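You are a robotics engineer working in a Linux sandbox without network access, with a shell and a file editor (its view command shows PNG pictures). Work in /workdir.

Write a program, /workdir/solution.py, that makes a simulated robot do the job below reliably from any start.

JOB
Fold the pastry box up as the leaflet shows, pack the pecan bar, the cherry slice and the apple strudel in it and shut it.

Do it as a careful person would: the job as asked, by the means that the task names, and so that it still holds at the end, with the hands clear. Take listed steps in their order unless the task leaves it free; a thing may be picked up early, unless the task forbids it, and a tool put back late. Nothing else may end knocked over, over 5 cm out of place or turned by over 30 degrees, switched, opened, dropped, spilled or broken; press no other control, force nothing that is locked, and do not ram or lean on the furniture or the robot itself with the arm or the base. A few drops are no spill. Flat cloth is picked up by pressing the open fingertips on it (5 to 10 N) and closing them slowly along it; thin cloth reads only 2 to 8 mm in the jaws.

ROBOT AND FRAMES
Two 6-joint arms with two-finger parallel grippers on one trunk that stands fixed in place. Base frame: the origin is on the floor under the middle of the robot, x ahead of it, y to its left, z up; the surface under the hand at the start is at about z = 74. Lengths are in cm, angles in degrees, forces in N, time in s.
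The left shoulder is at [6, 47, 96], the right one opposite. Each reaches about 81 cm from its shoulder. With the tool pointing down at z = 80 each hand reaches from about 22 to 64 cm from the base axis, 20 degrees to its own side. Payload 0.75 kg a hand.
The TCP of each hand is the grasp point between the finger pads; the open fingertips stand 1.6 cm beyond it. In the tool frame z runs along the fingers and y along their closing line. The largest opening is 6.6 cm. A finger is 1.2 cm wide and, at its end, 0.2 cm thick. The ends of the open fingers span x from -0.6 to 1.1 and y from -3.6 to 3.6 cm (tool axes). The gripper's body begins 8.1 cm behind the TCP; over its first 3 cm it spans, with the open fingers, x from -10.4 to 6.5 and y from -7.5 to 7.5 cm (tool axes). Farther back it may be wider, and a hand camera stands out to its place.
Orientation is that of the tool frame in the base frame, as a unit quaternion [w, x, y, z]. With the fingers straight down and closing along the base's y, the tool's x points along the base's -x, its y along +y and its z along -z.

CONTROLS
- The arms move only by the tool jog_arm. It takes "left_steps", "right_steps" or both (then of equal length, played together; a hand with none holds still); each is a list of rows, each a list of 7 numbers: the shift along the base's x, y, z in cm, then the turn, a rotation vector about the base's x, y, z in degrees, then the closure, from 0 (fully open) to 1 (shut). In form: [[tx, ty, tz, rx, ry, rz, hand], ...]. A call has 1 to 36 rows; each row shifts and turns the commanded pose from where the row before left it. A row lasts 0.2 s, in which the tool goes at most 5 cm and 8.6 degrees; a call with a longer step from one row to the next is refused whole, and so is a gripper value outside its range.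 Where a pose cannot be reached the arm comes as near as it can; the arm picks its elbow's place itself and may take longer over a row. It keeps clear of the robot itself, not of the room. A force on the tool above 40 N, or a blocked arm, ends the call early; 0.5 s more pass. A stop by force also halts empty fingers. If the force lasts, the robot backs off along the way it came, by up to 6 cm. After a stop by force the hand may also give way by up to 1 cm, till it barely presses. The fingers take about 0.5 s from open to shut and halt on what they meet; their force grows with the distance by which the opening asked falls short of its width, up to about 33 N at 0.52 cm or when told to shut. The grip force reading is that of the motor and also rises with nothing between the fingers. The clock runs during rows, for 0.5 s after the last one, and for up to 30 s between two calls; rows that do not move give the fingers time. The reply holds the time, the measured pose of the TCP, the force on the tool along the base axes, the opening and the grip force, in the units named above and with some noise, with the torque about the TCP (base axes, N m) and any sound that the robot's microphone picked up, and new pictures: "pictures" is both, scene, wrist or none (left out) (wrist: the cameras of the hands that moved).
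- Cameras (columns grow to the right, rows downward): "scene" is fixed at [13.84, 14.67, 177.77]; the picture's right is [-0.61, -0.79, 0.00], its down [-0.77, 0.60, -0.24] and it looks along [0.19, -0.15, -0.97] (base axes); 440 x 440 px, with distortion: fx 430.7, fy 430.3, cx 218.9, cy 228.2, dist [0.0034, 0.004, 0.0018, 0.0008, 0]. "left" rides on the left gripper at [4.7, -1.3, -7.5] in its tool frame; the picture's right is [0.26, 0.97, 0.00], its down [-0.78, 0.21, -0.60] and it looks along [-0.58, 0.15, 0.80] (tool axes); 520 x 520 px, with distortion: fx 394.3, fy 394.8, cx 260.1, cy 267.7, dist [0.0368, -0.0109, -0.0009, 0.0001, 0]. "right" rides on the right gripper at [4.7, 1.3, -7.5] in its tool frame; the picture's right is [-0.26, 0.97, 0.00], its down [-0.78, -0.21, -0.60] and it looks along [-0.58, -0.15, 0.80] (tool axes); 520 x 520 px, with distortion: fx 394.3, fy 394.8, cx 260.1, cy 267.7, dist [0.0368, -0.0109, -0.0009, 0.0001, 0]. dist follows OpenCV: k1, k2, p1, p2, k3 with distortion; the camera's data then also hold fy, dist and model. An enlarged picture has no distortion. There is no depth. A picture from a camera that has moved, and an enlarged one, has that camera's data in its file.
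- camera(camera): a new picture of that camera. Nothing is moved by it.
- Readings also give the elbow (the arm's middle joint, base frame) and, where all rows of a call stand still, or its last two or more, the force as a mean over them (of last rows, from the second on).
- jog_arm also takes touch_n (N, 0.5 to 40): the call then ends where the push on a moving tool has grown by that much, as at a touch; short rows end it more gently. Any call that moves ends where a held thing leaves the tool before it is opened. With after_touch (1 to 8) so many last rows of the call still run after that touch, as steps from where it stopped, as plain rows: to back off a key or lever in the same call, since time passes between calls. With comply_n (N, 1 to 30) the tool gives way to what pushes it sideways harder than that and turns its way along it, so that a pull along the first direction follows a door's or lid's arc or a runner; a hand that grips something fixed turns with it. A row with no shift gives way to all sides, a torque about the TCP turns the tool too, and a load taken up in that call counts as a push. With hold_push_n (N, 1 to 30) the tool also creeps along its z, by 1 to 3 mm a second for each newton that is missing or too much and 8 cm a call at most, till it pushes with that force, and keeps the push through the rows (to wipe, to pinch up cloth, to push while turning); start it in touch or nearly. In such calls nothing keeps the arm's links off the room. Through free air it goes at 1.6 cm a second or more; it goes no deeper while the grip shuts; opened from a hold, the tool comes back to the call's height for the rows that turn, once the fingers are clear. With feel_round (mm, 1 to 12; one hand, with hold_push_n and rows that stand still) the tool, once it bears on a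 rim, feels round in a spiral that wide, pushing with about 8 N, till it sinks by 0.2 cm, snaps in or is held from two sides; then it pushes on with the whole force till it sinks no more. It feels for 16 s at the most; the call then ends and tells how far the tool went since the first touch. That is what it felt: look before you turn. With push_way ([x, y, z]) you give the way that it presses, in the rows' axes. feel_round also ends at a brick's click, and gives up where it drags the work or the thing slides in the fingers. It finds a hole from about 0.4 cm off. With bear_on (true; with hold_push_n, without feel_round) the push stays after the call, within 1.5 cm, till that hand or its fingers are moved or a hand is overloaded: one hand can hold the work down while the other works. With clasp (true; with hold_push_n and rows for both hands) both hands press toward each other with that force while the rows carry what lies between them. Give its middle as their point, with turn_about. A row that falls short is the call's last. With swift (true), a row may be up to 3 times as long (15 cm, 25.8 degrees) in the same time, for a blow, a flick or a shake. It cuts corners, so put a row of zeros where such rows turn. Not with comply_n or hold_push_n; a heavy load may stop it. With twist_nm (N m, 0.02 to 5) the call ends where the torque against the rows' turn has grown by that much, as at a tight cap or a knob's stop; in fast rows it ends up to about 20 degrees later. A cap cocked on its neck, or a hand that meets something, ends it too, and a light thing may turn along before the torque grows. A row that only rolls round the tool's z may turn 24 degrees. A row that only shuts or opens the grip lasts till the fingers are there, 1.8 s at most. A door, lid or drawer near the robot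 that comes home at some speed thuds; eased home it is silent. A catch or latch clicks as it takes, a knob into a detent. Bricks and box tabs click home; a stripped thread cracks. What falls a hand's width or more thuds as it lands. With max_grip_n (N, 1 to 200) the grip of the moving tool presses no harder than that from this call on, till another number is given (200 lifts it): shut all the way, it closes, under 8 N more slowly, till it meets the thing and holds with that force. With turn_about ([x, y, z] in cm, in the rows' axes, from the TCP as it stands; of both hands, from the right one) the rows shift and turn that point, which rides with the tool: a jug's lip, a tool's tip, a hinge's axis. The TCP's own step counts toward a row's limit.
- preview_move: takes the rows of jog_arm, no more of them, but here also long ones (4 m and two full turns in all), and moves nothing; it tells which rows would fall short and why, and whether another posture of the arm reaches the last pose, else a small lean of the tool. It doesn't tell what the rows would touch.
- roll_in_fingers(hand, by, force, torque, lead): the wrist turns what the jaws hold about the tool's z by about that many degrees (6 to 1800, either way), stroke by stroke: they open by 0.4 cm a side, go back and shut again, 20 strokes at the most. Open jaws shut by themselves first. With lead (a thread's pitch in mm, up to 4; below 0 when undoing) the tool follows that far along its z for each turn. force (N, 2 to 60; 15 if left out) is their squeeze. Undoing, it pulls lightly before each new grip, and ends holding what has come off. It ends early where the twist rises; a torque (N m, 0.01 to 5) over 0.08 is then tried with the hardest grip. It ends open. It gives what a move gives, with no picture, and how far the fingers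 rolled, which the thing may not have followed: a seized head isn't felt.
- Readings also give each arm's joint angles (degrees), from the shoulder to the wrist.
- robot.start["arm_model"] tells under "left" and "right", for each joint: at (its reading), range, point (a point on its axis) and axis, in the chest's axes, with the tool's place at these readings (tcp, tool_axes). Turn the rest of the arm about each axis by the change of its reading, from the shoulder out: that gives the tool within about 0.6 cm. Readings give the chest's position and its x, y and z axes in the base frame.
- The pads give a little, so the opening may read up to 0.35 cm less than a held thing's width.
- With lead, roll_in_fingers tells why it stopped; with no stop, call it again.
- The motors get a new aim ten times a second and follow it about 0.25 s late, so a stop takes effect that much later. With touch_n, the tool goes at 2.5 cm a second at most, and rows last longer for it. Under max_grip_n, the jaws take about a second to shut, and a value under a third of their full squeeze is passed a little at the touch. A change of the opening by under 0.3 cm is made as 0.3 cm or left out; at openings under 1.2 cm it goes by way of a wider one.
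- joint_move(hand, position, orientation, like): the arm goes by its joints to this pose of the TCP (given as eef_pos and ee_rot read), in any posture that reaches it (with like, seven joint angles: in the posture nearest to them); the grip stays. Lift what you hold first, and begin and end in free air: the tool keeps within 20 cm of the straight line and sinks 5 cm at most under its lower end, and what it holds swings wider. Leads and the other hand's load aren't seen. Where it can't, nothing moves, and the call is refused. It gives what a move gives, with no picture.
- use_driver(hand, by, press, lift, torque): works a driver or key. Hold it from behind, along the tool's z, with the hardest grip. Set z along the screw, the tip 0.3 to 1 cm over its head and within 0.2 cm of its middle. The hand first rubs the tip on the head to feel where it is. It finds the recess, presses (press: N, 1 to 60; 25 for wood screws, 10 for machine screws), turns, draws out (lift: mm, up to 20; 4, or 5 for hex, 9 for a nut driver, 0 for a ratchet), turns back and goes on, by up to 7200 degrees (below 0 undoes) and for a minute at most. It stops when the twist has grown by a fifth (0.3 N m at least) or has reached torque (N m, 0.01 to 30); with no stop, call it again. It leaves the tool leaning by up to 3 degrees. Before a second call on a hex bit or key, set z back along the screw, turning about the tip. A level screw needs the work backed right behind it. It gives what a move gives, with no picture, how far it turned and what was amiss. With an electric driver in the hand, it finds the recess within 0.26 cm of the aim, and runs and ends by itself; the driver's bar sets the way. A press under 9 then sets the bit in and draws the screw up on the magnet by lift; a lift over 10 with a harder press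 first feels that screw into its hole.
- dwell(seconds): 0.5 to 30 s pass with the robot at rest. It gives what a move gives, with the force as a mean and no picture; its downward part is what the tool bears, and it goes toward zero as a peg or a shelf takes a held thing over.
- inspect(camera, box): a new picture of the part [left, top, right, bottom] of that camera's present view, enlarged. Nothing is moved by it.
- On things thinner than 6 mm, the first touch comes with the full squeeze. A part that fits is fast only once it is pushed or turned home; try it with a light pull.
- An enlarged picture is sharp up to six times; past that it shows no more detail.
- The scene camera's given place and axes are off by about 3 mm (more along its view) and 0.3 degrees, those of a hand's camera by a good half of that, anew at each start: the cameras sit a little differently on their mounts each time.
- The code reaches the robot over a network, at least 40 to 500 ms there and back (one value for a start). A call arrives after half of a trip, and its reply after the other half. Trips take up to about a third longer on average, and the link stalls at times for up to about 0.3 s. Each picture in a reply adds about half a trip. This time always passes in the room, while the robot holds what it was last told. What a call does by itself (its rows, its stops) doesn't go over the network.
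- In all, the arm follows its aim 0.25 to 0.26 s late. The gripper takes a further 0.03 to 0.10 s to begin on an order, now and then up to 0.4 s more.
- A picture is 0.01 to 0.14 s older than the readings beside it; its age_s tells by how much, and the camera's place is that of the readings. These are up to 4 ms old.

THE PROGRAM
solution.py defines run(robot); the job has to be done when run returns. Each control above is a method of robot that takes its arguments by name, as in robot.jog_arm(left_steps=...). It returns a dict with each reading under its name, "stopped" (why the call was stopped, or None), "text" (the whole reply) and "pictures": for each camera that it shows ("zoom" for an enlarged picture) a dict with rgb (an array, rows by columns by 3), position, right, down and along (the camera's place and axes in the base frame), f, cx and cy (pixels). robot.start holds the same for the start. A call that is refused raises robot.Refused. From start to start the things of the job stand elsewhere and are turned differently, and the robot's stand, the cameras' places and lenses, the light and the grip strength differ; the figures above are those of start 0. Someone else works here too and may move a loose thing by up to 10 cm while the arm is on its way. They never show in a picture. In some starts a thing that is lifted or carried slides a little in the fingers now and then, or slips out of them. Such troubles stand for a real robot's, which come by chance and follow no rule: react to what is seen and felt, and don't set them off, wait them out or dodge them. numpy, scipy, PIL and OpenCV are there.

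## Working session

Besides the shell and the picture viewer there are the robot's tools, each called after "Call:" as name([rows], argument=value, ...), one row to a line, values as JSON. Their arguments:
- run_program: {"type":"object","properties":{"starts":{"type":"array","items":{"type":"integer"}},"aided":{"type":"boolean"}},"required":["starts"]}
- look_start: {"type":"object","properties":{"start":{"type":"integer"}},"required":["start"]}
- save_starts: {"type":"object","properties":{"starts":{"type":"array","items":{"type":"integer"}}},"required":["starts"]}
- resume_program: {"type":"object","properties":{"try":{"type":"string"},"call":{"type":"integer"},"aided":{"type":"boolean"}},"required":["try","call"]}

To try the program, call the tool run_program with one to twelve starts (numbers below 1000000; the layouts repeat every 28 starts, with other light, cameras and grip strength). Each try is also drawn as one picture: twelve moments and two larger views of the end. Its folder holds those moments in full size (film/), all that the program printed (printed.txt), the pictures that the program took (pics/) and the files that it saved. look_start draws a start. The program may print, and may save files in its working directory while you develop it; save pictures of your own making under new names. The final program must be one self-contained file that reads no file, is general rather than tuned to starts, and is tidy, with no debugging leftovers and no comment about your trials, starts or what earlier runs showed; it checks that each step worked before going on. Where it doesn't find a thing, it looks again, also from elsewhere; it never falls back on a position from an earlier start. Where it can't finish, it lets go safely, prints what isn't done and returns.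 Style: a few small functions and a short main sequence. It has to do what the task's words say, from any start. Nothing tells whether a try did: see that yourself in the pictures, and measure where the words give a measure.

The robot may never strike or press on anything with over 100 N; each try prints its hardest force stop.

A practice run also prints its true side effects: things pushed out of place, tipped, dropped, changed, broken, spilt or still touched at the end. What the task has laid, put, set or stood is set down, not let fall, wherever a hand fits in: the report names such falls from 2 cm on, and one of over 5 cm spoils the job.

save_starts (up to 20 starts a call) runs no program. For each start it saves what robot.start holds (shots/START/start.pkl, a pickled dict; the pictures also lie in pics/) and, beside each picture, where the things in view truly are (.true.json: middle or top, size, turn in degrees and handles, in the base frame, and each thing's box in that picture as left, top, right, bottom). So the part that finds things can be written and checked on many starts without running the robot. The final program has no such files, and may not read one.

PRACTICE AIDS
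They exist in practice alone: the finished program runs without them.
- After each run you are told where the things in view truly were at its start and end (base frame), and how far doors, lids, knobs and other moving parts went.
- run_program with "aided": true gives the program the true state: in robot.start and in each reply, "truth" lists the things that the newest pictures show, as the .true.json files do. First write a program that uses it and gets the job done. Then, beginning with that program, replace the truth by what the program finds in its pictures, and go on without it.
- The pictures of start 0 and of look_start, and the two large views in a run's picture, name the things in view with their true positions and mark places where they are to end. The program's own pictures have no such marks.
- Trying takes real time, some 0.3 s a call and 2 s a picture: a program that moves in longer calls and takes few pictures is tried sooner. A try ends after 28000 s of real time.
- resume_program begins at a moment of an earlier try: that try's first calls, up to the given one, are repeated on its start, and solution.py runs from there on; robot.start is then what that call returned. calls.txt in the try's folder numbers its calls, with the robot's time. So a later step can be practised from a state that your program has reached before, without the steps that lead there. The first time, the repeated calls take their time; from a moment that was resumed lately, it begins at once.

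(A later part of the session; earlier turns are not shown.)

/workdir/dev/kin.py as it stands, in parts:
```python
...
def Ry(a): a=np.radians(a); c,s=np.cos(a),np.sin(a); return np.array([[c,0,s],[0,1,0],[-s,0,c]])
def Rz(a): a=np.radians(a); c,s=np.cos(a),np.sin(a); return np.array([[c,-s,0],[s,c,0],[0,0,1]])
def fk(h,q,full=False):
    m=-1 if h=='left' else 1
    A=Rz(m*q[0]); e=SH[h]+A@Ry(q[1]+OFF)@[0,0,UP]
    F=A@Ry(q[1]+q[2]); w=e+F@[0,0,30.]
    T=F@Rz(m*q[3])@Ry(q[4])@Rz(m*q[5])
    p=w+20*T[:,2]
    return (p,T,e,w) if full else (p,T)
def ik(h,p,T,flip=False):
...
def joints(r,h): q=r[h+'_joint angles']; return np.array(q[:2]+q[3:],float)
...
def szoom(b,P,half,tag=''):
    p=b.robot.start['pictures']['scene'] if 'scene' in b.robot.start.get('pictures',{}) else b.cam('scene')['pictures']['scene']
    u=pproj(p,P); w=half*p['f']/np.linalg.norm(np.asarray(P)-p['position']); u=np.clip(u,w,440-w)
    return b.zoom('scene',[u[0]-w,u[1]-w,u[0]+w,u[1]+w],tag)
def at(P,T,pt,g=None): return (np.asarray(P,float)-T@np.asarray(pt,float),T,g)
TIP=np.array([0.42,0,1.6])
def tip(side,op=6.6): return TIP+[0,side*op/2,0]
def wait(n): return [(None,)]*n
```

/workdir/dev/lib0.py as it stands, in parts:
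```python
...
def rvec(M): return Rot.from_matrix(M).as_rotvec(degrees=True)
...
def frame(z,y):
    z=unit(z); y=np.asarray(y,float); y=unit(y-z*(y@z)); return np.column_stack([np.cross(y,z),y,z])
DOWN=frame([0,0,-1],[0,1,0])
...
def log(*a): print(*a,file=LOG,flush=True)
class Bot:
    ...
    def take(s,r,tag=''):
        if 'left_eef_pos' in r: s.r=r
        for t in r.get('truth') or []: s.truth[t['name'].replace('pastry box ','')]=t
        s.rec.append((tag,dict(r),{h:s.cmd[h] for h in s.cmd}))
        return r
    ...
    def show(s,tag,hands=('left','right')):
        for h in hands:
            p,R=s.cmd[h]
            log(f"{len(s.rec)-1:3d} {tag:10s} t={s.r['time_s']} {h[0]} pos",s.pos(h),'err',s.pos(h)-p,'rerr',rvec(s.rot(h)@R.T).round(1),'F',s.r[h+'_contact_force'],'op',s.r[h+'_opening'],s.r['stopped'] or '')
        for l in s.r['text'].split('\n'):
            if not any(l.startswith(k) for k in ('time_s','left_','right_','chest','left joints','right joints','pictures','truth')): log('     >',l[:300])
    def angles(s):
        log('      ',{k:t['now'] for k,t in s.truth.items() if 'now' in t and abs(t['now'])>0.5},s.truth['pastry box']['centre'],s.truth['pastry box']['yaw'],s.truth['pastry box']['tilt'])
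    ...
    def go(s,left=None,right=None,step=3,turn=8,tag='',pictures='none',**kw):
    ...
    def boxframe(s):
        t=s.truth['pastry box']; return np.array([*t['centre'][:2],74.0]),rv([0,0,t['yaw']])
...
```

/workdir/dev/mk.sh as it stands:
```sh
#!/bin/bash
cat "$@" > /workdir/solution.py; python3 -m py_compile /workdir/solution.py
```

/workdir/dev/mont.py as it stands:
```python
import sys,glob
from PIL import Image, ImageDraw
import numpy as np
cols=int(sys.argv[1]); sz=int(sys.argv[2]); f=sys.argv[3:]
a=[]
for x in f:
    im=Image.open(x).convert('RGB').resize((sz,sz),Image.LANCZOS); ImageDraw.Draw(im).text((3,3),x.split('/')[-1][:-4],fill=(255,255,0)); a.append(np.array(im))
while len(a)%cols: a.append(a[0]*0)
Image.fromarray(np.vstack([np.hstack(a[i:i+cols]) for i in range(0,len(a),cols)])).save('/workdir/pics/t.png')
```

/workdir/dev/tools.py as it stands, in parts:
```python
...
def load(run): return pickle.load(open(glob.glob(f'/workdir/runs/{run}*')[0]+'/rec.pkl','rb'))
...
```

Call:
run_program(starts=[26], aided=true)

```text
start 26: the program ran to its end; ended at 42 s after 21 calls; force stops 0; side effects: bake box is still touched; picture: runs/009_start26/film.png
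truly, at the start (base frame, cm): pastry box middle [46.4, 1.3, 74.1], turned 0.0 degrees; pecan bar middle [56.6, -30.7, 75.6], turned 162.0 degrees; pastry box inside top [46.4, 1.5, 74.3], turned 0.0 degrees; cherry slice middle [49.5, -28.5, 75.5], turned 162.0 degrees; apple strudel middle [42.4, -26.4, 75.8], turned 160.0 degrees; pastry box left side middle [35.7, 1.3, 74.1], turned to 0.0 degrees (shut 90.0, open 0.0); pastry box left back ear middle [35.8, 12.4, 74.1], turned to 0.0 degrees (shut 90.0, open 0.0); pastry box back wall middle [46.4, 12.5, 74.1], turned to -0.0 degrees (shut 90.0, open 0.0); pastry box left front ear middle [35.8, -10.1, 74.1], turned to -0.0 degrees (shut 90.0, open 0.0); pastry box left lid wing middle [36.7, 23.5, 74.1], turned to 0.0 degrees (shut 90.0, open 0.0); pastry box front wall middle [46.4, -9.8, 74.1], turned to -0.0 degrees (shut 90.0, open 0.0); baking tray middle [49.5, -28.5, 74.5], turned 163.0 degrees; pastry box wall top middle [46.4, -12.4, 74.1], turned to -0.0 degrees (shut 90.0, open 0.0); pastry box lid middle [46.4, 23.2, 74.1], turned to 0.0 degrees (shut 90.0, open 0.0); pastry box right side middle [57.1, 1.3, 74.1], turned to 0.0 degrees (shut 90.0, open 0.0); pastry box inner wall middle [46.4, -15.0, 74.1], turned to -0.0 degrees (shut 90.0, open 0.0)
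truly, at the end (base frame, cm): pastry box middle [46.8, 1.8, 74.1], turned 0.0 degrees; pecan bar middle [56.6, -30.7, 75.6], turned 162.0 degrees; pastry box inside top [46.8, 2.0, 74.3], turned 0.0 degrees; cherry slice middle [49.5, -28.5, 75.5], turned 162.0 degrees; apple strudel middle [42.4, -26.4, 75.8], turned 160.0 degrees; pastry box front wall middle [46.9, -9.3, 74.2], turned to 0.0 degrees (shut 90.0, open 0.0); pastry box wall top middle [46.9, -11.9, 74.2], turned to -0.0 degrees (shut 90.0, open 0.0); pastry box right side middle [57.5, 1.9, 74.2], turned to 0.0 degrees (shut 90.0, open 0.0); pastry box left side middle [36.2, 1.8, 74.2], turned to 0.0 degrees (shut 90.0, open 0.0); pastry box inner wall middle [46.9, -14.5, 74.2], turned to -0.0 degrees (shut 90.0, open 0.0); pastry box right front ear middle [57.5, -9.5, 74.2], turned to 0.0 degrees (shut 90.0, open 0.0); pastry box left front ear middle [36.2, -9.7, 74.2], turned to 0.0 degrees (shut 90.0, open 0.0); pastry box back wall middle [46.8, 13.0, 74.1], turned to 0.0 degrees (shut 90.0, open 0.0); pastry box right back ear middle [57.4, 13.0, 74.2], turned to 0.0 degrees (shut 90.0, open 0.0); pastry box left back ear middle [36.1, 12.9, 74.2], turned to 0.0 degrees (shut 90.0, open 0.0); pastry box lid middle [46.7, 23.7, 74.1], turned to -0.0 degrees (shut 90.0, open 0.0)
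truly, parts that move: pastry box left side turns from 90 (shut) to 0 (open) degrees: 0 at the start, 0 to 0 on the way, 0 at the end; pastry box left back ear turns from 90 (shut) to 0 (open) degrees: 0 at the start, 0 to 0 on the way, 0 at the end; pastry box back wall turns from 90 (shut) to 0 (open) degrees: -0 at the start, -0 to -0 on the way, 0 at the end; pastry box left front ear turns from 90 (shut) to 0 (open) degrees: -0 at the start, -0 to -0 on the way, 0 at the end; pastry box left lid wing turns from 90 (shut) to 0 (open) degrees: 0 at the start, 0 to 0 on the way, 0 at the end; pastry box front wall turns from 90 (shut) to 0 (open) degrees: -0 at the start, -0 to -0 on the way, 0 at the end; pastry box wall top turns from 90 (shut) to 0 (open) degrees: -0 at the start, -0 to -0 on the way, -0 at the end; pastry box lid turns from 90 (shut) to 0 (open) degrees: 0 at the start, 0 to 0 on the way, -0 at the end
```

```bash
cd /workdir; cut -c1-220 runs/009*/log.txt;  python3 dev/mont.py 4 400 $(ls runs/009*/pics/*.png | tail -n +4)
```

```text
20.160240288828 27.78397272390354
  1 above      t=3.9 l pos [33.97  4.15 82.25] err [0.02 0.27 0.62] rerr [-0.2  1.5 -0. ] F [-0.6, 1.2, 2.6] op 6.6 
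  1 above      t=3.9 r pos [47.53 -3.8  79.28] err [-0.59 -0.77 -0.32] rerr [-0.3  0.7  0. ] F [-8.0, -7.9, 3.3] op 0.0 
  2 touchR     t=6.8 r pos [47.71 -3.56 76.55] err [-0.41 -0.53  2.45] rerr [-0.   0.6 -0.1] F [-1.0, -0.6, 0.4] op 0.0 stopped in row 11 (right hand): the force on the tool changed by as much as was asked; the commanded
     > stopped in row 11 (right hand): the force on the tool changed by as much as was asked; the commanded pose now lies on the row's line, as far along as the tool got
  3 bear       t=8.6 r pos [47.96 -3.32 76.49] err [ 0.25  0.24 -0.06] rerr [ 0.5 -0.6  0.1] F [-7.6, -7.7, 10.0] op 0.0 
  4 touchL     t=9.8 l pos [33.96  4.17 82.2 ] err [0.01 0.29 7.07] rerr [-0.3  1.5  0.1] F [-0.6, 1.6, -0.5] op 6.6 stopped in row 2 (left hand): the force on the tool changed by as much as was asked; the commanded pose
     > stopped in row 2 (left hand): the force on the tool changed by as much as was asked; the commanded pose now lies on the row's line, as far along as the tool got
  5 wait       t=11.2 l pos [33.96  4.2  82.21] err [0.   0.03 0.01] rerr [0.2 0.  0. ] F [-3.3, 5.2, -1.0] op 6.6 
  6 slide      t=12.6 l pos [34.24  4.08 82.46] err [-0.22 -0.09  0.36] rerr [ 0.1 -0.3 -0.2] F [-3.7, 8.9, 0.2] op 6.6 
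       {} [46.7, 1.7, 74.1] 0.0 0
  7 slide      t=13.7 l pos [34.77  4.09 82.5 ] err [-0.19 -0.08  0.4 ] rerr [-0.  -0.2 -0.3] F [-4.2, 9.8, 0.0] op 6.6 
       {} [46.7, 1.7, 74.1] 0.0 0
  8 slide      t=14.9 l pos [35.23  4.09 82.5 ] err [-0.23 -0.08  0.4 ] rerr [-0.  -0.1 -0.3] F [-5.7, 9.0, 1.2] op 6.6 
       {} [46.7, 1.7, 74.1] 0.0 0
  9 slide      t=16.0 l pos [35.83  4.08 82.46] err [-0.13 -0.09  0.36] rerr [-0.  -0.1 -0.3] F [-4.7, 8.0, 1.6] op 6.6 
       {} [46.7, 1.7, 74.1] 0.0 0
 10 slide      t=17.3 l pos [36.37  4.06 82.46] err [-0.09 -0.11  0.36] rerr [-0.  -0.1 -0.3] F [-5.6, 8.8, 2.2] op 6.6 
       {} [46.7, 1.7, 74.1] 0.0 0
 11 slide      t=18.4 l pos [36.79  4.04 82.48] err [-0.17 -0.13  0.38] rerr [-0.  -0.1 -0.3] F [-4.3, 9.7, 0.9] op 6.6 
       {} [46.7, 1.7, 74.1] 0.0 0
 12 lift       t=19.9 l pos [36.76  4.09 82.65] err [-0.3  -0.08 -0.15] rerr [ 0.5  0.1 -0.3] F [-3.4, 6.6, 0.3] op 6.6 
       {} [46.7, 1.7, 74.1] 0.0 0
 13 lift       t=21.4 l pos [37.04  4.26 82.91] err [-0.22  0.09 -0.59] rerr [ 0.9  0.3 -0.4] F [-1.9, 2.9, -2.0] op 6.6 
       {} [46.7, 1.8, 74.1] 0.0 0
 14 lift       t=22.8 l pos [37.53  4.22 83.53] err [-0.23  0.05 -0.67] rerr [ 0.9  0.3 -0.2] F [-2.5, 3.7, -3.2] op 6.6 
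       {} [46.7, 1.8, 74.1] 0.0 0
 15 lift       t=24.5 l pos [38.4   4.11 84.44] err [-0.16 -0.06 -0.46] rerr [ 0.6  0.2 -0.2] F [-3.4, 5.5, -2.2] op 6.6 
       {} [46.8, 1.8, 74.1] 0.0 0
 16 lift       t=26.4 l pos [39.62  4.08 85.57] err [-0.14 -0.09  0.17] rerr [ 0.  -0.  -0.2] F [-5.6, 8.8, -0.2] op 6.6 
       {} [46.8, 1.8, 74.1] 0.0 0
 17 lift       t=28.4 l pos [41.05  3.95 85.66] err [-0.41 -0.22  0.26] rerr [0. 0. 0.] F [-9.0, 12.2, 1.6] op 6.58 
       {} [46.8, 1.8, 74.1] 0.0 0
 19 off        t=30.2 l pos [37.08  4.14 89.99] err [ 0.12 -0.03 -1.11] rerr [ 1.4  0.6 -0.1] F [2.0, -3.2, -4.4] op 6.6 
       {} [46.8, 1.8, 74.1] 0.0 0
       {} [46.8, 1.8, 74.1] 0.0 0
```

View /workdir/pics/t.png

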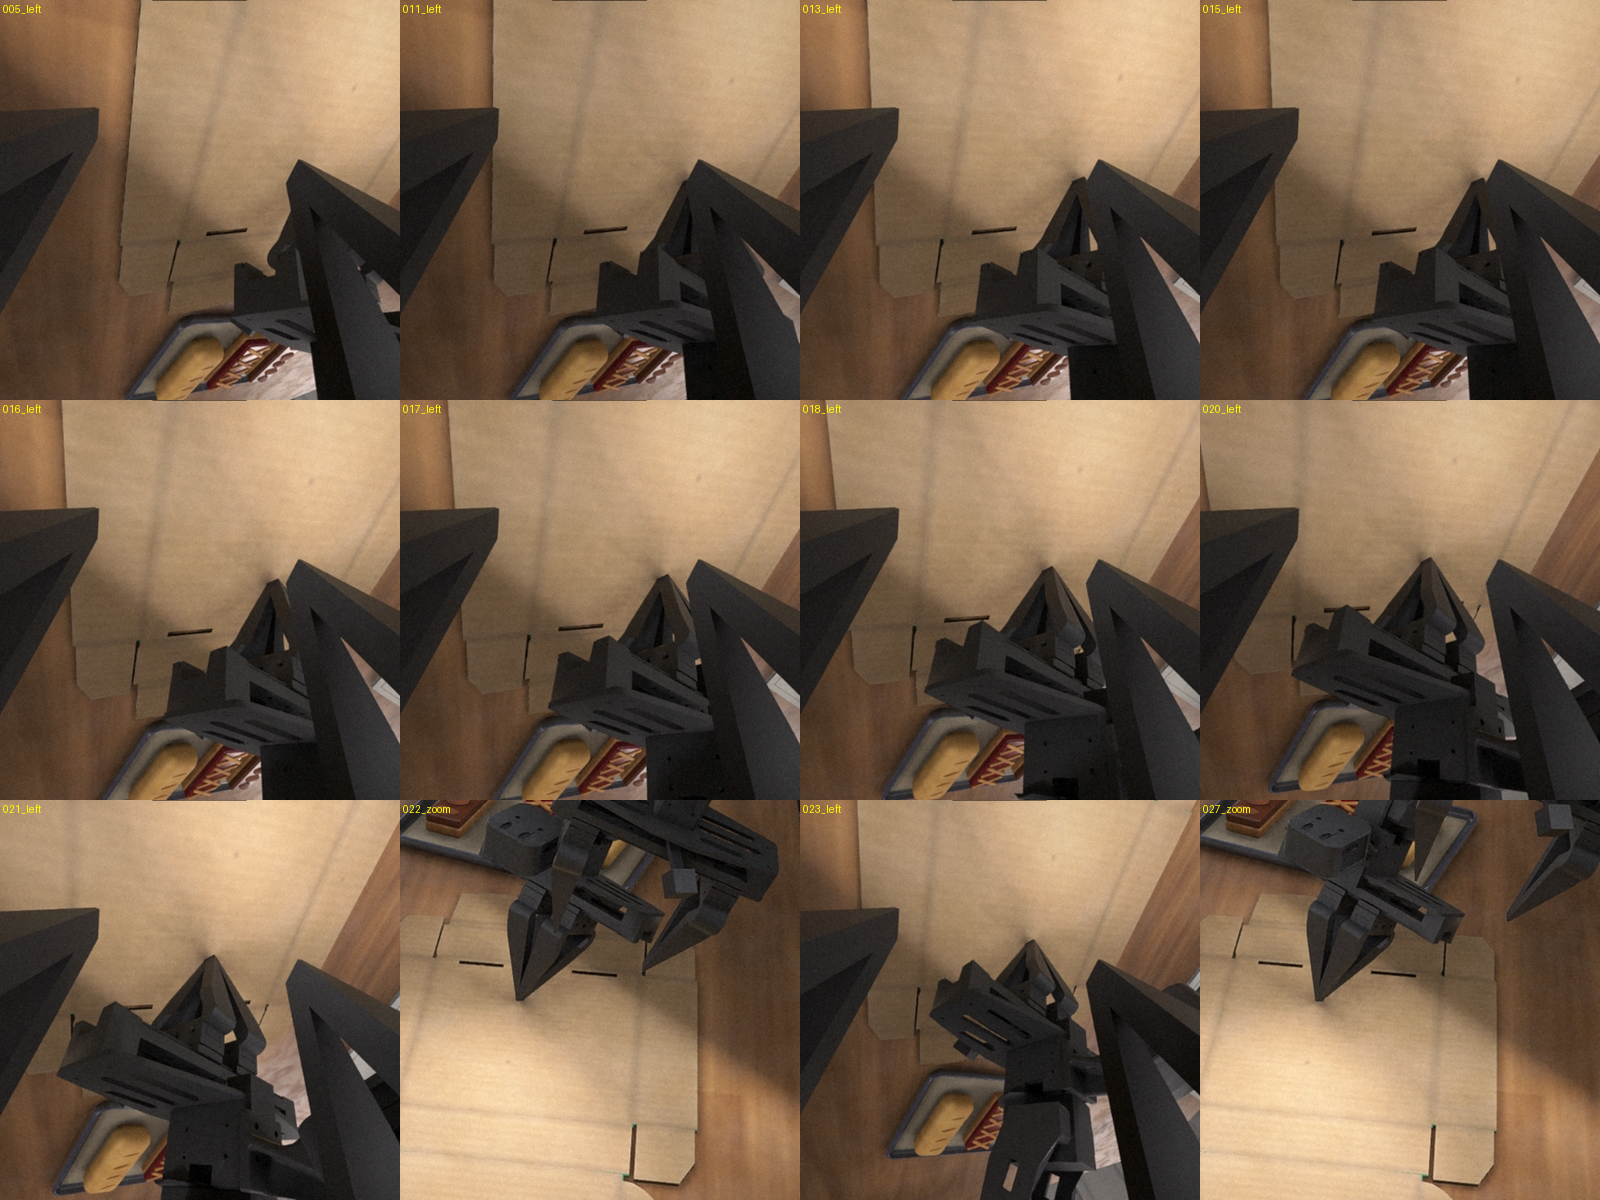

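```bash
cd /workdir/dev; cat > e2.py <<'E'
def main(b):
    c,R=b.boxframe(); W=lambda x,y,z: c+R@[x,y,z]
    Tr=Rz(50)@Ry(-30)@DOWN
    Tl=Ry(-20)@frame([0,0,-1],[1,0,0])
    b.go(left=[at(W(-15,3,4),Tl,tip(-1))],right=[at(W(2,-4,4),Tr,TIP,1)],tag='above')
    for z in (2,1.5,1,0.5,0,-0.5,-1):
        b.go(left=[at(W(-15,3,z),Tl,tip(-1))]+wait(2),right=[at(W(2,-4,z),Tr,TIP,1)]+wait(2),step=0.5,tag=f'z{z}')
    b.take(b.robot.dwell(seconds=3)); b.show('dwell')
    b.go(left=[at(W(-15,3,-0.3),Tl,tip(-1))]+wait(2),step=0.5,tag=f'z',pictures='wrist')
    p,T=b.cmd['left']
    for i in range(7):
        b.go(left=[(p+[0.5*(i+1),0,0],T)],step=0.25,tag='slide',pictures='wrist' if i in(3,6) else 'none'); b.angles()
    p,T=b.cmd['left']
    for d in ([0.1,0,1],[0.2,0,1.7],[0.4,0,2.4],[0.8,0,3.1],[1.6,0,3.6],[2.8,0,4],[4.5,0,4]):
        b.go(left=[(p+d,T)],step=0.3,tag='lift',pictures='wrist'); b.angles()
    szoom(b,W(-5,0,3),15)
    b.go(left=[(p+[2,0,5],T),(p+[0,0,9],T)],tag='off',pictures='wrist'); b.angles()
    b.take(b.robot.dwell(seconds=10)); b.angles()
    szoom(b,W(-5,0,3),15)
E
./mk.sh lib0.py kin.py e2.py
```

```text
(no output)
```

Call:
run_program(starts=[26], aided=true)

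```text
start 26: the program ran to its end; ended at 52 s after 28 calls; force stops 0; side effects: bake box is still touched; picture: runs/010_start26/film.png
truly, at the start (base frame, cm): pastry box middle [46.4, 1.3, 74.1], turned 0.0 degrees; pecan bar middle [56.6, -30.7, 75.6], turned 162.0 degrees; pastry box inside top [46.4, 1.5, 74.3], turned 0.0 degrees; cherry slice middle [49.5, -28.5, 75.5], turned 162.0 degrees; apple strudel middle [42.4, -26.4, 75.8], turned 160.0 degrees; pastry box left side middle [35.7, 1.3, 74.1], turned to 0.0 degrees (shut 90.0, open 0.0); pastry box left back ear middle [35.8, 12.4, 74.1], turned to 0.0 degrees (shut 90.0, open 0.0); pastry box back wall middle [46.4, 12.5, 74.1], turned to -0.0 degrees (shut 90.0, open 0.0); pastry box left front ear middle [35.8, -10.1, 74.1], turned to -0.0 degrees (shut 90.0, open 0.0); pastry box left lid wing middle [36.7, 23.5, 74.1], turned to 0.0 degrees (shut 90.0, open 0.0); pastry box front wall middle [46.4, -9.8, 74.1], turned to -0.0 degrees (shut 90.0, open 0.0); baking tray middle [49.5, -28.5, 74.5], turned 163.0 degrees; pastry box wall top middle [46.4, -12.4, 74.1], turned to -0.0 degrees (shut 90.0, open 0.0); pastry box lid middle [46.4, 23.2, 74.1], turned to 0.0 degrees (shut 90.0, open 0.0); pastry box right side middle [57.1, 1.3, 74.1], turned to 0.0 degrees (shut 90.0, open 0.0); pastry box inner wall middle [46.4, -15.0, 74.1], turned to -0.0 degrees (shut 90.0, open 0.0)
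truly, at the end (base frame, cm): pastry box middle [47.3, 2.3, 74.1], turned 0.0 degrees; pecan bar middle [56.6, -30.7, 75.6], turned 162.0 degrees; pastry box inside top [47.3, 2.5, 74.3], turned 0.0 degrees; cherry slice middle [49.5, -28.5, 75.5], turned 162.0 degrees; apple strudel middle [42.4, -26.4, 75.8], turned 160.0 degrees; pastry box front wall middle [47.3, -8.8, 74.2], turned to 0.0 degrees (shut 90.0, open 0.0); pastry box wall top middle [47.4, -11.4, 74.2], turned to -0.0 degrees (shut 90.0, open 0.0); pastry box left side middle [36.6, 2.3, 74.1], turned to 0.0 degrees (shut 90.0, open 0.0); pastry box right side middle [57.9, 2.4, 74.2], turned to 0.0 degrees (shut 90.0, open 0.0); pastry box inner wall middle [47.4, -14.0, 74.2], turned to -0.0 degrees (shut 90.0, open 0.0); pastry box right front ear middle [58.0, -9.0, 74.2], turned to 0.0 degrees (shut 90.0, open 0.0); pastry box left front ear middle [36.7, -9.2, 74.2], turned to 0.0 degrees (shut 90.0, open 0.0); pastry box left back ear middle [36.6, 13.4, 74.2], turned to 0.0 degrees (shut 90.0, open 0.0); pastry box back wall middle [47.2, 13.5, 74.1], turned to 0.0 degrees (shut 90.0, open 0.0); pastry box right back ear middle [57.8, 13.5, 74.2], turned to 0.0 degrees (shut 90.0, open 0.0); pastry box left lid wing middle [37.4, 24.4, 74.2], turned to 0.0 degrees (shut 90.0, open 0.0)
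truly, parts that move: pastry box left side turns from 90 (shut) to 0 (open) degrees: 0 at the start, 0 to 0 on the way, 0 at the end; pastry box left back ear turns from 90 (shut) to 0 (open) degrees: 0 at the start, 0 to 0 on the way, 0 at the end; pastry box back wall turns from 90 (shut) to 0 (open) degrees: -0 at the start, -0 to -0 on the way, 0 at the end; pastry box left front ear turns from 90 (shut) to 0 (open) degrees: -0 at the start, -0 to -0 on the way, 0 at the end; pastry box left lid wing turns from 90 (shut) to 0 (open) degrees: 0 at the start, 0 to 0 on the way, 0 at the end; pastry box front wall turns from 90 (shut) to 0 (open) degrees: -0 at the start, -0 to -0 on the way, 0 at the end; pastry box wall top turns from 90 (shut) to 0 (open) degrees: -0 at the start, -0 to -0 on the way, -0 at the end; pastry box lid turns from 90 (shut) to 0 (open) degrees: 0 at the start, 0 to 0 on the way, 0 at the end
```

```bash
cd /workdir; cut -c1-220 runs/010*/log.txt;  python3 dev/mont.py 5 340 $(ls runs/010*/pics/*.png | tail -n +4)
```

```text
  1 above      t=3.9 l pos [33.95  4.13 81.28] err [-0.    0.25  0.65] rerr [-0.3  1.6 -0.1] F [-0.1, -0.1, 3.1] op 6.6 
  1 above      t=3.9 r pos [47.53 -3.77 79.26] err [-0.59 -0.74 -0.34] rerr [-0.3  0.7  0. ] F [-8.0, -7.9, 3.3] op 0.0 
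  2 z2         t=5.8 l pos [33.88  4.17 79.25] err [-0.07  0.29  0.62] rerr [-0.2  1.4  0.1] F [0.3, -1.0, 3.0] op 6.6 
  2 z2         t=5.8 r pos [47.66 -3.6  77.3 ] err [-0.46 -0.57 -0.3 ] rerr [-0.1  0.7 -0.1] F [-6.5, -6.4, 4.4] op 0.0 
  3 z1.5       t=7.1 l pos [33.88  4.23 78.82] err [-0.07  0.35  0.69] rerr [-0.2  1.5 -0. ] F [1.0, -1.6, 3.4] op 6.6 
  3 z1.5       t=7.1 r pos [47.68 -3.58 76.88] err [-0.44 -0.55 -0.22] rerr [ 0.   0.5 -0.1] F [-5.4, -3.9, 3.4] op 0.0 
  4 z1         t=8.5 l pos [33.87  4.25 78.25] err [-0.08  0.37  0.62] rerr [-0.1  1.5 -0.1] F [0.0, 0.6, 4.0] op 6.6 
  4 z1         t=8.5 r pos [47.74 -3.53 76.52] err [-0.38 -0.5  -0.08] rerr [0.1 0.5 0.1] F [-8.7, -7.7, 5.8] op 0.0 
  5 z0.5       t=9.8 l pos [33.82  4.3  77.74] err [-0.13  0.42  0.61] rerr [0.  1.6 0. ] F [-1.5, 1.6, 2.7] op 6.6 
  5 z0.5       t=9.8 r pos [47.84 -3.39 76.51] err [-0.28 -0.36  0.41] rerr [ 0.5  0.  -0. ] F [-8.3, -8.1, 9.0] op 0.0 
  6 z0         t=11.2 l pos [33.84  4.25 77.31] err [-0.11  0.37  0.68] rerr [-0.1  1.5 -0. ] F [-0.7, 0.1, 3.6] op 6.6 
  6 z0         t=11.2 r pos [48.04 -3.22 76.49] err [-0.08 -0.19  0.89] rerr [ 0.8 -0.2  0. ] F [-9.0, -8.7, 13.0] op 0.0 
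  7 z-0.5      t=12.5 l pos [33.86  4.25 76.74] err [-0.09  0.37  0.61] rerr [-0.2  1.5 -0. ] F [-0.6, -0.2, 3.1] op 6.6 
  7 z-0.5      t=12.5 r pos [48.25 -3.04 76.47] err [ 0.13 -0.01  1.37] rerr [ 1.1 -0.6  0.1] F [-10.6, -8.3, 17.2] op 0.0 
  8 z-1        t=13.8 l pos [33.86  4.22 76.64] err [-0.09  0.34  1.01] rerr [-0.   1.4 -0.3] F [-3.4, 3.0, 11.1] op 6.58 
  8 z-1        t=13.8 r pos [48.44 -2.85 76.46] err [0.32 0.18 1.86] rerr [ 1.7 -1.1  0. ] F [-8.2, -8.1, 19.3] op 0.0 
  9 dwell      t=17.6 l pos [33.86  4.21 76.64] err [-0.09  0.33  1.01] rerr [ 0.   1.4 -0.5] F [-1.8, 4.0, 11.9] op 6.58 
  9 dwell      t=17.6 r pos [48.47 -2.83 76.46] err [0.35 0.2  1.86] rerr [ 1.7 -1.2  0. ] F [-7.9, -6.7, 18.7] op 0.0 
 10 z          t=19.1 l pos [33.84  4.21 76.65] err [-0.11  0.33  0.32] rerr [ 0.   1.4 -0.5] F [0.0, -0.2, 3.0] op 6.58 
 11 slide      t=20.4 l pos [34.16  4.38 76.68] err [-0.29  0.5   0.35] rerr [ 0.   1.4 -0.2] F [-4.8, 8.6, 2.2] op 6.6 
       {} [47.2, 2.3, 74.1] 0.0 0
 12 slide      t=21.5 l pos [34.62  4.35 76.74] err [-0.33  0.47  0.41] rerr [-0.   1.5 -0.3] F [-4.8, 9.1, 2.2] op 6.6 
       {} [47.2, 2.3, 74.1] 0.0 0
 13 slide      t=22.6 l pos [35.08  4.3  76.67] err [-0.37  0.42  0.34] rerr [-0.   1.5 -0.3] F [-4.2, 8.5, 2.1] op 6.6 
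       {} [47.2, 2.3, 74.1] 0.0 0
 14 slide      t=23.8 l pos [35.66  4.25 76.72] err [-0.29  0.37  0.39] rerr [-0.   1.5 -0.3] F [-5.6, 9.1, 2.8] op 6.6 
       {} [47.2, 2.3, 74.1] 0.0 0
 15 slide      t=25.0 l pos [36.04  4.33 76.68] err [-0.41  0.45  0.35] rerr [ 0.1  1.6 -0.3] F [-4.8, 8.4, 2.6] op 6.6 
       {} [47.2, 2.3, 74.1] 0.0 0
 16 slide      t=26.2 l pos [36.43  4.18 76.62] err [-0.52  0.3   0.29] rerr [ 0.   1.5 -0.5] F [-5.7, 9.7, 3.5] op 6.6 
       {} [47.2, 2.3, 74.1] 0.0 0
 17 slide      t=27.3 l pos [36.84  4.21 76.65] err [-0.61  0.33  0.32] rerr [-0.   1.7 -0.3] F [-6.1, 9.4, 2.1] op 6.6 
       {} [47.2, 2.3, 74.1] 0.0 0
 18 lift       t=29.0 l pos [36.85  4.37 76.77] err [-0.7   0.49 -0.56] rerr [ 0.7  2.1 -0.4] F [-2.7, 4.1, -1.0] op 6.6 
       {} [47.2, 2.3, 74.1] 0.0 0
 19 lift       t=30.5 l pos [36.95  4.61 76.84] err [-0.7   0.73 -1.19] rerr [ 1.3  2.3 -0.3] F [0.5, -1.6, -4.7] op 6.6 
       {} [47.2, 2.3, 74.1] 0.0 0
 20 lift       t=31.9 l pos [37.24  4.75 77.39] err [-0.61  0.87 -1.34] rerr [ 1.4  2.5 -0.2] F [0.4, -1.4, -6.6] op 6.6 
       {} [47.2, 2.3, 74.1] 0.0 0
 21 lift       t=33.4 l pos [37.61  4.71 78.07] err [-0.64  0.83 -1.36] rerr [ 1.4  2.5 -0.2] F [0.2, -1.2, -5.3] op 6.6 
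       {} [47.2, 2.3, 74.1] 0.0 0
 22 lift       t=35.1 l pos [38.39  4.65 78.76] err [-0.66  0.77 -1.17] rerr [ 1.4  2.4 -0.3] F [-0.3, -0.2, -4.9] op 6.6 
       {} [47.2, 2.3, 74.1] 0.0 0
 23 lift       t=36.9 l pos [39.76  4.5  79.85] err [-0.49  0.62 -0.48] rerr [ 0.7  1.9 -0.3] F [-3.7, 5.5, -1.5] op 6.6 
       {} [47.2, 2.3, 74.1] 0.0 0
 24 lift       t=39.0 l pos [41.22  4.13 80.56] err [-0.73  0.25  0.23] rerr [ 0.1  1.8 -0.6] F [-10.2, 15.1, 2.5] op 6.6 
     > the right wrist leant on something, up to 4 N
       {} [47.2, 2.3, 74.1] 0.0 0
 26 off        t=40.8 l pos [37.41  4.21 84.35] err [-0.04  0.33 -0.98] rerr [ 0.9  2.1 -0.3] F [7.0, -9.4, -4.1] op 6.6 
     > the right wrist leant on something, up to 4 N
       {} [47.3, 2.3, 74.1] 0.0 0
       {} [47.3, 2.3, 74.1] 0.0 0
```

View /workdir/pics/t.png

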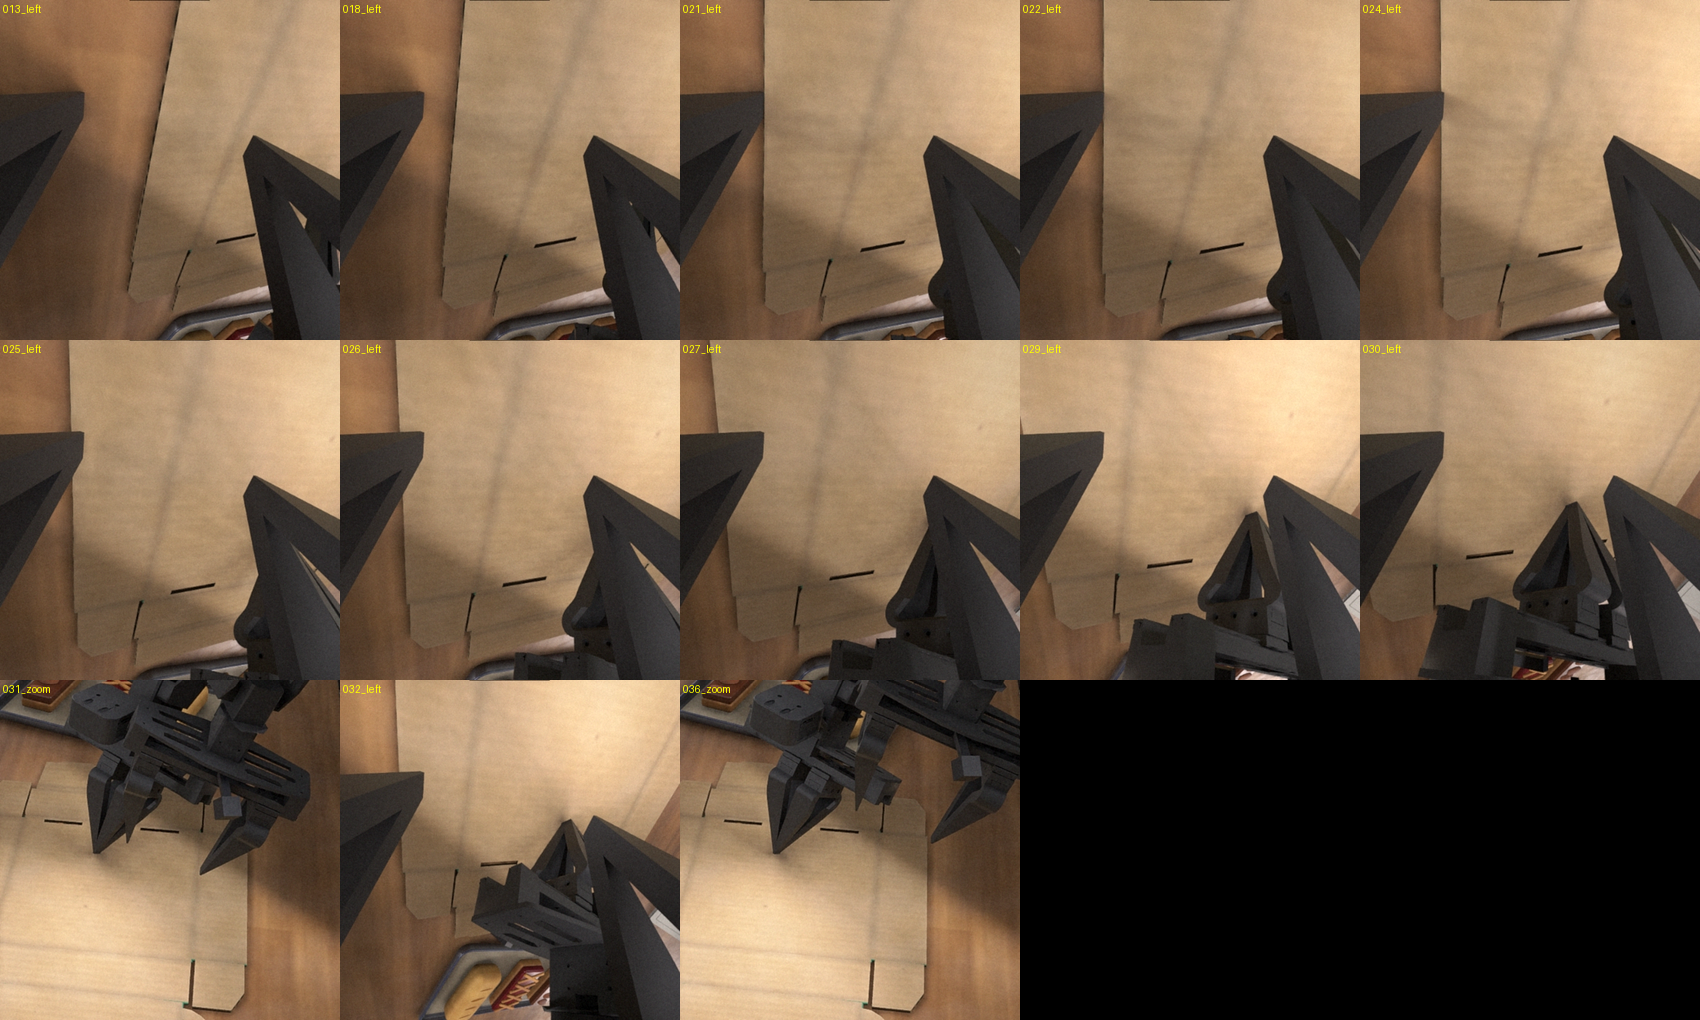

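```bash
cd /workdir/dev; cat >> kin.py <<'E'
def jac(h,q):
    p,T=fk(h,q); J=np.zeros((6,6))
    for i in range(6):
        d=np.array(q,float); d[i]+=0.01; p2,T2=fk(h,d)
        J[:3,i]=(p2-p)/np.radians(0.01)/100; J[3:,i]=rvec(T2@T.T)/0.01
    return J
E
cat > t.py <<'E'
exec(open('/workdir/dev/tools.py').read())
for run in ['010','008']:
  rec=load(run)
  for h in ('left','right'):
    last=None
    for i,(tag,r,c) in enumerate(rec):
        if 'left_eef_pos' not in r: continue
        q=joints(r,h); qc=ik(h,*c[h]); tau=jac(h,q).T@np.r_[r[h+'_contact_force'],r[h+'_torque']]
        if last is not None and np.abs(qc-last).max()>0.01: print(run,h[0],f'{i:2d} {tag:6s}','dcmd',(qc-last).round(1),'err',(qc-q).round(1),'tau',tau)
        last=qc
E
python3 t.py
```

```text
010 l  1 above  dcmd [  8.6   4.7  38.4 -23.7 -50.5 -66.7] err [ 0.7  0.9  0.  -2.5 -0.7  2.5] tau [-0.04 -1.39 -0.7  -0.1   0.16  0.04]
010 l  2 z2     dcmd [ 0.   2.2  0.3 -0.9 -2.3  1.4] err [ 0.7  1.  -0.2 -2.4 -0.6  2.4] tau [ 0.02 -1.45 -0.94 -0.06  0.02  0.05]
010 l  3 z1.5   dcmd [ 0.   0.6  0.  -0.2 -0.6  0.4] err [ 0.6  1.1 -0.4 -2.3 -0.5  2.4] tau [-0.09 -1.84 -1.4  -0.14 -0.18  0.05]
010 l  4 z1     dcmd [ 0.   0.6  0.  -0.2 -0.6  0.4] err [ 0.6  1.1 -0.4 -2.4 -0.7  2.6] tau [-0.3  -1.69 -0.63 -0.12  0.33  0.05]
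010 l  5 z0.5   dcmd [ 0.   0.6  0.  -0.2 -0.5  0.4] err [ 0.6  1.1 -0.4 -2.4 -0.7  2.6] tau [ 0.1  -0.74  0.31  0.07  0.61  0.02]
010 l  6 z0     dcmd [ 0.   0.6 -0.  -0.3 -0.5  0.4] err [ 0.6  1.1 -0.5 -2.5 -0.6  2.6] tau [ 0.17 -1.49 -0.54 -0.    0.27  0.02]
010 l  7 z-0.5  dcmd [ 0.   0.6 -0.  -0.3 -0.5  0.4] err [ 0.6  1.1 -0.5 -2.4 -0.5  2.6] tau [ 0.2  -1.41 -0.64  0.01  0.11  0.06]
010 l  8 z-1    dcmd [ 0.   0.6 -0.  -0.3 -0.5  0.4] err [ 0.6  1.6 -0.6 -2.5 -0.8  2.9] tau [ 0.58 -4.39 -0.9   0.08  0.92 -0.05]
010 l 10 z      dcmd [ 0.  -0.9  0.1  0.4  0.7 -0.5] err [ 0.6  0.8 -0.5 -2.  -0.1  2.6] tau [ 0.16 -1.74 -1.04 -0.13 -0.3  -0.03]
010 l 11 slide  dcmd [-0.5  0.3 -0.7  0.2  0.1 -0.7] err [ 0.5  1.1 -1.  -2.2 -0.1  2.3] tau [-0.23  0.54  2.88  0.23  1.56 -0.06]
010 l 12 slide  dcmd [-0.5  0.3 -0.7  0.2  0.2 -0.7] err [ 0.4  1.2 -1.  -2.2 -0.2  2.3] tau [-0.45  0.61  3.03  0.2   1.68 -0.03]
010 l 13 slide  dcmd [-0.5  0.4 -0.7  0.2  0.2 -0.7] err [ 0.4  1.  -0.9 -2.2 -0.2  2.3] tau [-0.55  0.52  2.74  0.14  1.53 -0.05]
010 l 14 slide  dcmd [-0.5  0.4 -0.7  0.2  0.2 -0.8] err [ 0.4  1.  -0.7 -2.2 -0.3  2.4] tau [-0.17  0.36  2.96  0.21  1.71 -0.06]
010 l 15 slide  dcmd [-0.5  0.4 -0.8  0.2  0.2 -0.8] err [ 0.4  1.2 -1.1 -2.2 -0.1  2.2] tau [-0.36  0.29  2.66  0.17  1.56 -0.05]
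010 l 16 slide  dcmd [-0.5  0.4 -0.8  0.2  0.2 -0.8] err [ 0.2  0.9 -0.9 -2.3 -0.2  2.3] tau [-0.4   0.15  3.    0.23  1.86 -0.04]
010 l 17 slide  dcmd [-0.5  0.4 -0.8  0.2  0.2 -0.8] err [ 0.2  1.  -1.1 -2.3 -0.3  2.2] tau [-0.16  0.84  3.31  0.26  1.84 -0.06]
010 l 18 lift   dcmd [-0.1 -1.1 -0.1  0.5  1.1 -0.8] err [ 0.2 -0.1 -0.7 -2.3 -0.3  2.2] tau [ 0.01  1.19  1.79  0.18  0.66 -0.04]
010 l 19 lift   dcmd [-0.1 -0.7 -0.2  0.3  0.8 -0.6] err [ 0.3 -0.8 -0.8 -2.1 -0.2  2.2] tau [ 0.39  1.91  0.44  0.17 -0.52 -0.04]
010 l 20 lift   dcmd [-0.2 -0.6 -0.4  0.4  0.9 -0.7] err [ 0.5 -0.9 -0.8 -2.1 -0.3  2.1] tau [ 0.4   2.97  1.07  0.23 -0.44 -0.06]
010 l 21 lift   dcmd [-0.4 -0.4 -0.8  0.4  1.  -1. ] err [ 0.4 -1.  -0.7 -2.1 -0.4  2. ] tau [ 0.39  2.35  0.83  0.19 -0.4  -0.04]
010 l 22 lift   dcmd [-0.8  0.2 -1.5  0.5  0.9 -1.4] err [ 0.4 -0.7 -0.8 -2.1 -0.4  2. ] tau [ 0.31  2.36  1.13  0.19 -0.19 -0.05]
010 l 23 lift   dcmd [-1.1  0.7 -2.3  0.6  1.1 -1.9] err [ 0.5  0.1 -0.8 -2.  -0.4  2. ] tau [-0.19  1.64  2.45  0.19  1.06 -0.03]
010 l 24 lift   dcmd [-1.6  1.7 -3.4  0.7  1.  -2.4] err [ 0.1  0.9 -1.  -2.  -0.7  2. ] tau [-0.54  0.27  4.07  0.24  2.24 -0.06]
010 l 26 off    dcmd [ 4.3 -9.   6.4  0.   3.8  3.3] err [ 0.7 -1.3  0.7 -1.9 -0.7  2.1] tau [ 0.07  0.61 -2.69 -0.35 -2.37 -0.06]
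010 r  1 above  dcmd [ 33.6  46.4 -15.    4.7 -62.1 -20. ] err [ 0.2  0.9 -2.3 -1.   0.7  0.9] tau [ 0.23  0.09  2.86 -0.11  1.83 -0.07]
010 r  2 z2     dcmd [ 0.   2.3 -0.   0.4 -2.2 -0.4] err [ 0.2  0.6 -1.9 -1.1  0.7  1. ] tau [ 0.23 -0.73  1.89 -0.05  1.37 -0.05]
010 r  3 z1.5   dcmd [ 0.   0.6 -0.   0.1 -0.5 -0.1] err [ 0.2  0.6 -1.8 -1.2  0.7  1.1] tau [ 0.79 -0.6   1.33  0.02  1.02 -0.07]
010 r  4 z1     dcmd [ 0.   0.6 -0.1  0.1 -0.5 -0.1] err [ 0.2  0.7 -1.8 -1.2  0.6  1.2] tau [ 0.6  -1.    2.34  0.    1.69 -0.03]
010 r  5 z0.5   dcmd [ 0.   0.6 -0.1  0.1 -0.5 -0.1] err [ 0.2  1.1 -1.7 -1.3  0.8  1.3] tau [ 0.32 -2.91  1.27 -0.07  1.38 -0.09]
010 r  6 z0     dcmd [ 0.   0.6 -0.1  0.1 -0.5 -0.1] err [ 0.2  1.5 -1.4 -1.4  0.6  1.3] tau [ 0.34 -5.11  0.26 -0.05  1.18 -0.07]
010 r  7 z-0.5  dcmd [ 0.   0.6 -0.1  0.1 -0.5 -0.1] err [ 0.2  1.8 -1.2 -1.4  0.6  1.3] tau [ 1.26 -7.52 -0.92  0.05  0.91 -0.12]
010 r  8 z-1    dcmd [ 0.   0.6 -0.1  0.1 -0.5 -0.1] err [ 0.3  2.1 -1.  -1.4  0.8  1.5] tau [ 0.28 -9.21 -2.33 -0.04  0.3  -0.11]
008 l  1        dcmd [-67.7 -52.8  51.2   0.    0.8 -67.4] err [ 0.5 -0.4  0.9 -0.9 -1.   0.7] tau [-0.11  0.43 -0.39 -0.15 -0.68  0.01]
008 l 10        dcmd [ 59.1  31.6 -30.9   0.   -0.7  59.1] err [ 0.4  0.5 -0.3 -0.2  0.   0.4] tau [0.1  0.6  2.43 0.15 1.17 0.02]
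008 l 11        dcmd [ -0.9   7.8  29.8 156.3 -33.8 -31.9] err [-0.6  1.   0.9 -1.2  3.4  0.4] tau [-0.08 -1.58 -1.56  0.09  0.47 -0.08]
008 l 14        dcmd [ 0.  0.  0.  0.  0. 90.] err [ 0.1  0.9  0.9  2.7  3.6 -2.2] tau [ 0.46 -1.62 -0.04 -0.2   0.41 -0.06]
008 l 17        dcmd [  0.   0.   0.   0.   0. -90.] err [-0.5  0.9  0.9 -1.2  3.4  0.2] tau [-0.13 -1.28 -1.31  0.09  0.51 -0.04]
008 l 20        dcmd [ 0.  0.  0.  0.  0. 90.] err [ 0.2  0.8  0.9  3.   3.5 -2.4] tau [ 0.34 -1.4   0.35 -0.21  0.3  -0.07]
008 r  1        dcmd [-22.  -28.   39.3   0.  -12.  -21.8] err [ 0.2 -0.5  1.  -0.3 -1.1  0.2] tau [ 0.19  0.12 -2.18  0.08 -1.23  0.  ]
```

```bash
cd /workdir/dev; cat > e2.py <<'E'
def main(b):
    c,R=b.boxframe(); W=lambda x,y,z: c+R@[x,y,z]
    Tr=Rz(50)@Ry(-35)@DOWN
    Tl=Ry(-20)@frame([0,0,-1],[1,0,0])
    b.go(left=[at(W(-15,5,4),Tl,tip(-1))],right=[at(W(3,-7,4),Tr,TIP,1)],tag='above')
    b.go(left=[at(W(-15,5,-0.6),Tl,tip(-1))]+wait(2),right=[at(W(3,-7,1),Tr,TIP,1),at(W(2.5,-7.5,-0.2),Tr,TIP,1)]+wait(2),step=0.5,tag='down',pictures='wrist');b.angles()
    p,T=b.cmd['left']
    for x in (2.5,3,3.5,4):
        b.go(left=[(p+[x,0,0],T)],step=0.25,tag='slide'); b.angles()
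    p,T=b.cmd['left']
    for d in ([0,0,1.2],[0.1,0,2],[0.2,0,2.7],[0.5,0,3.4],[1.2,0,4],[2.5,0,4.5],[4,0,4.5],[5.,0,4.5]):
        b.go(left=[(p+d,T)],step=0.3,tag='lift',pictures='wrist'); b.angles()
    szoom(b,W(-5,0,3),15)
    b.go(left=[(p+[2,0,4.5],T),(p+[0,0,9],T)],tag='off',pictures='wrist'); b.angles()
    b.take(b.robot.dwell(seconds=10)); b.angles()
    szoom(b,W(-5,0,3),15)
E
./mk.sh lib0.py kin.py e2.py; cat > last.sh <<'E'
#!/bin/bash
d=$(ls -d /workdir/runs/* | tail -1); echo $d; cut -c1-${W:-200} $d/log.txt | tail -n ${N:-200}; tail -5 $d/printed.txt
python3 /workdir/dev/mont.py ${1:-5} ${2:-320} $(ls $d/pics/*.png | tail -n +4 | tail -n ${3:-20})
E
chmod +x last.sh
```

```text
(no output)
```

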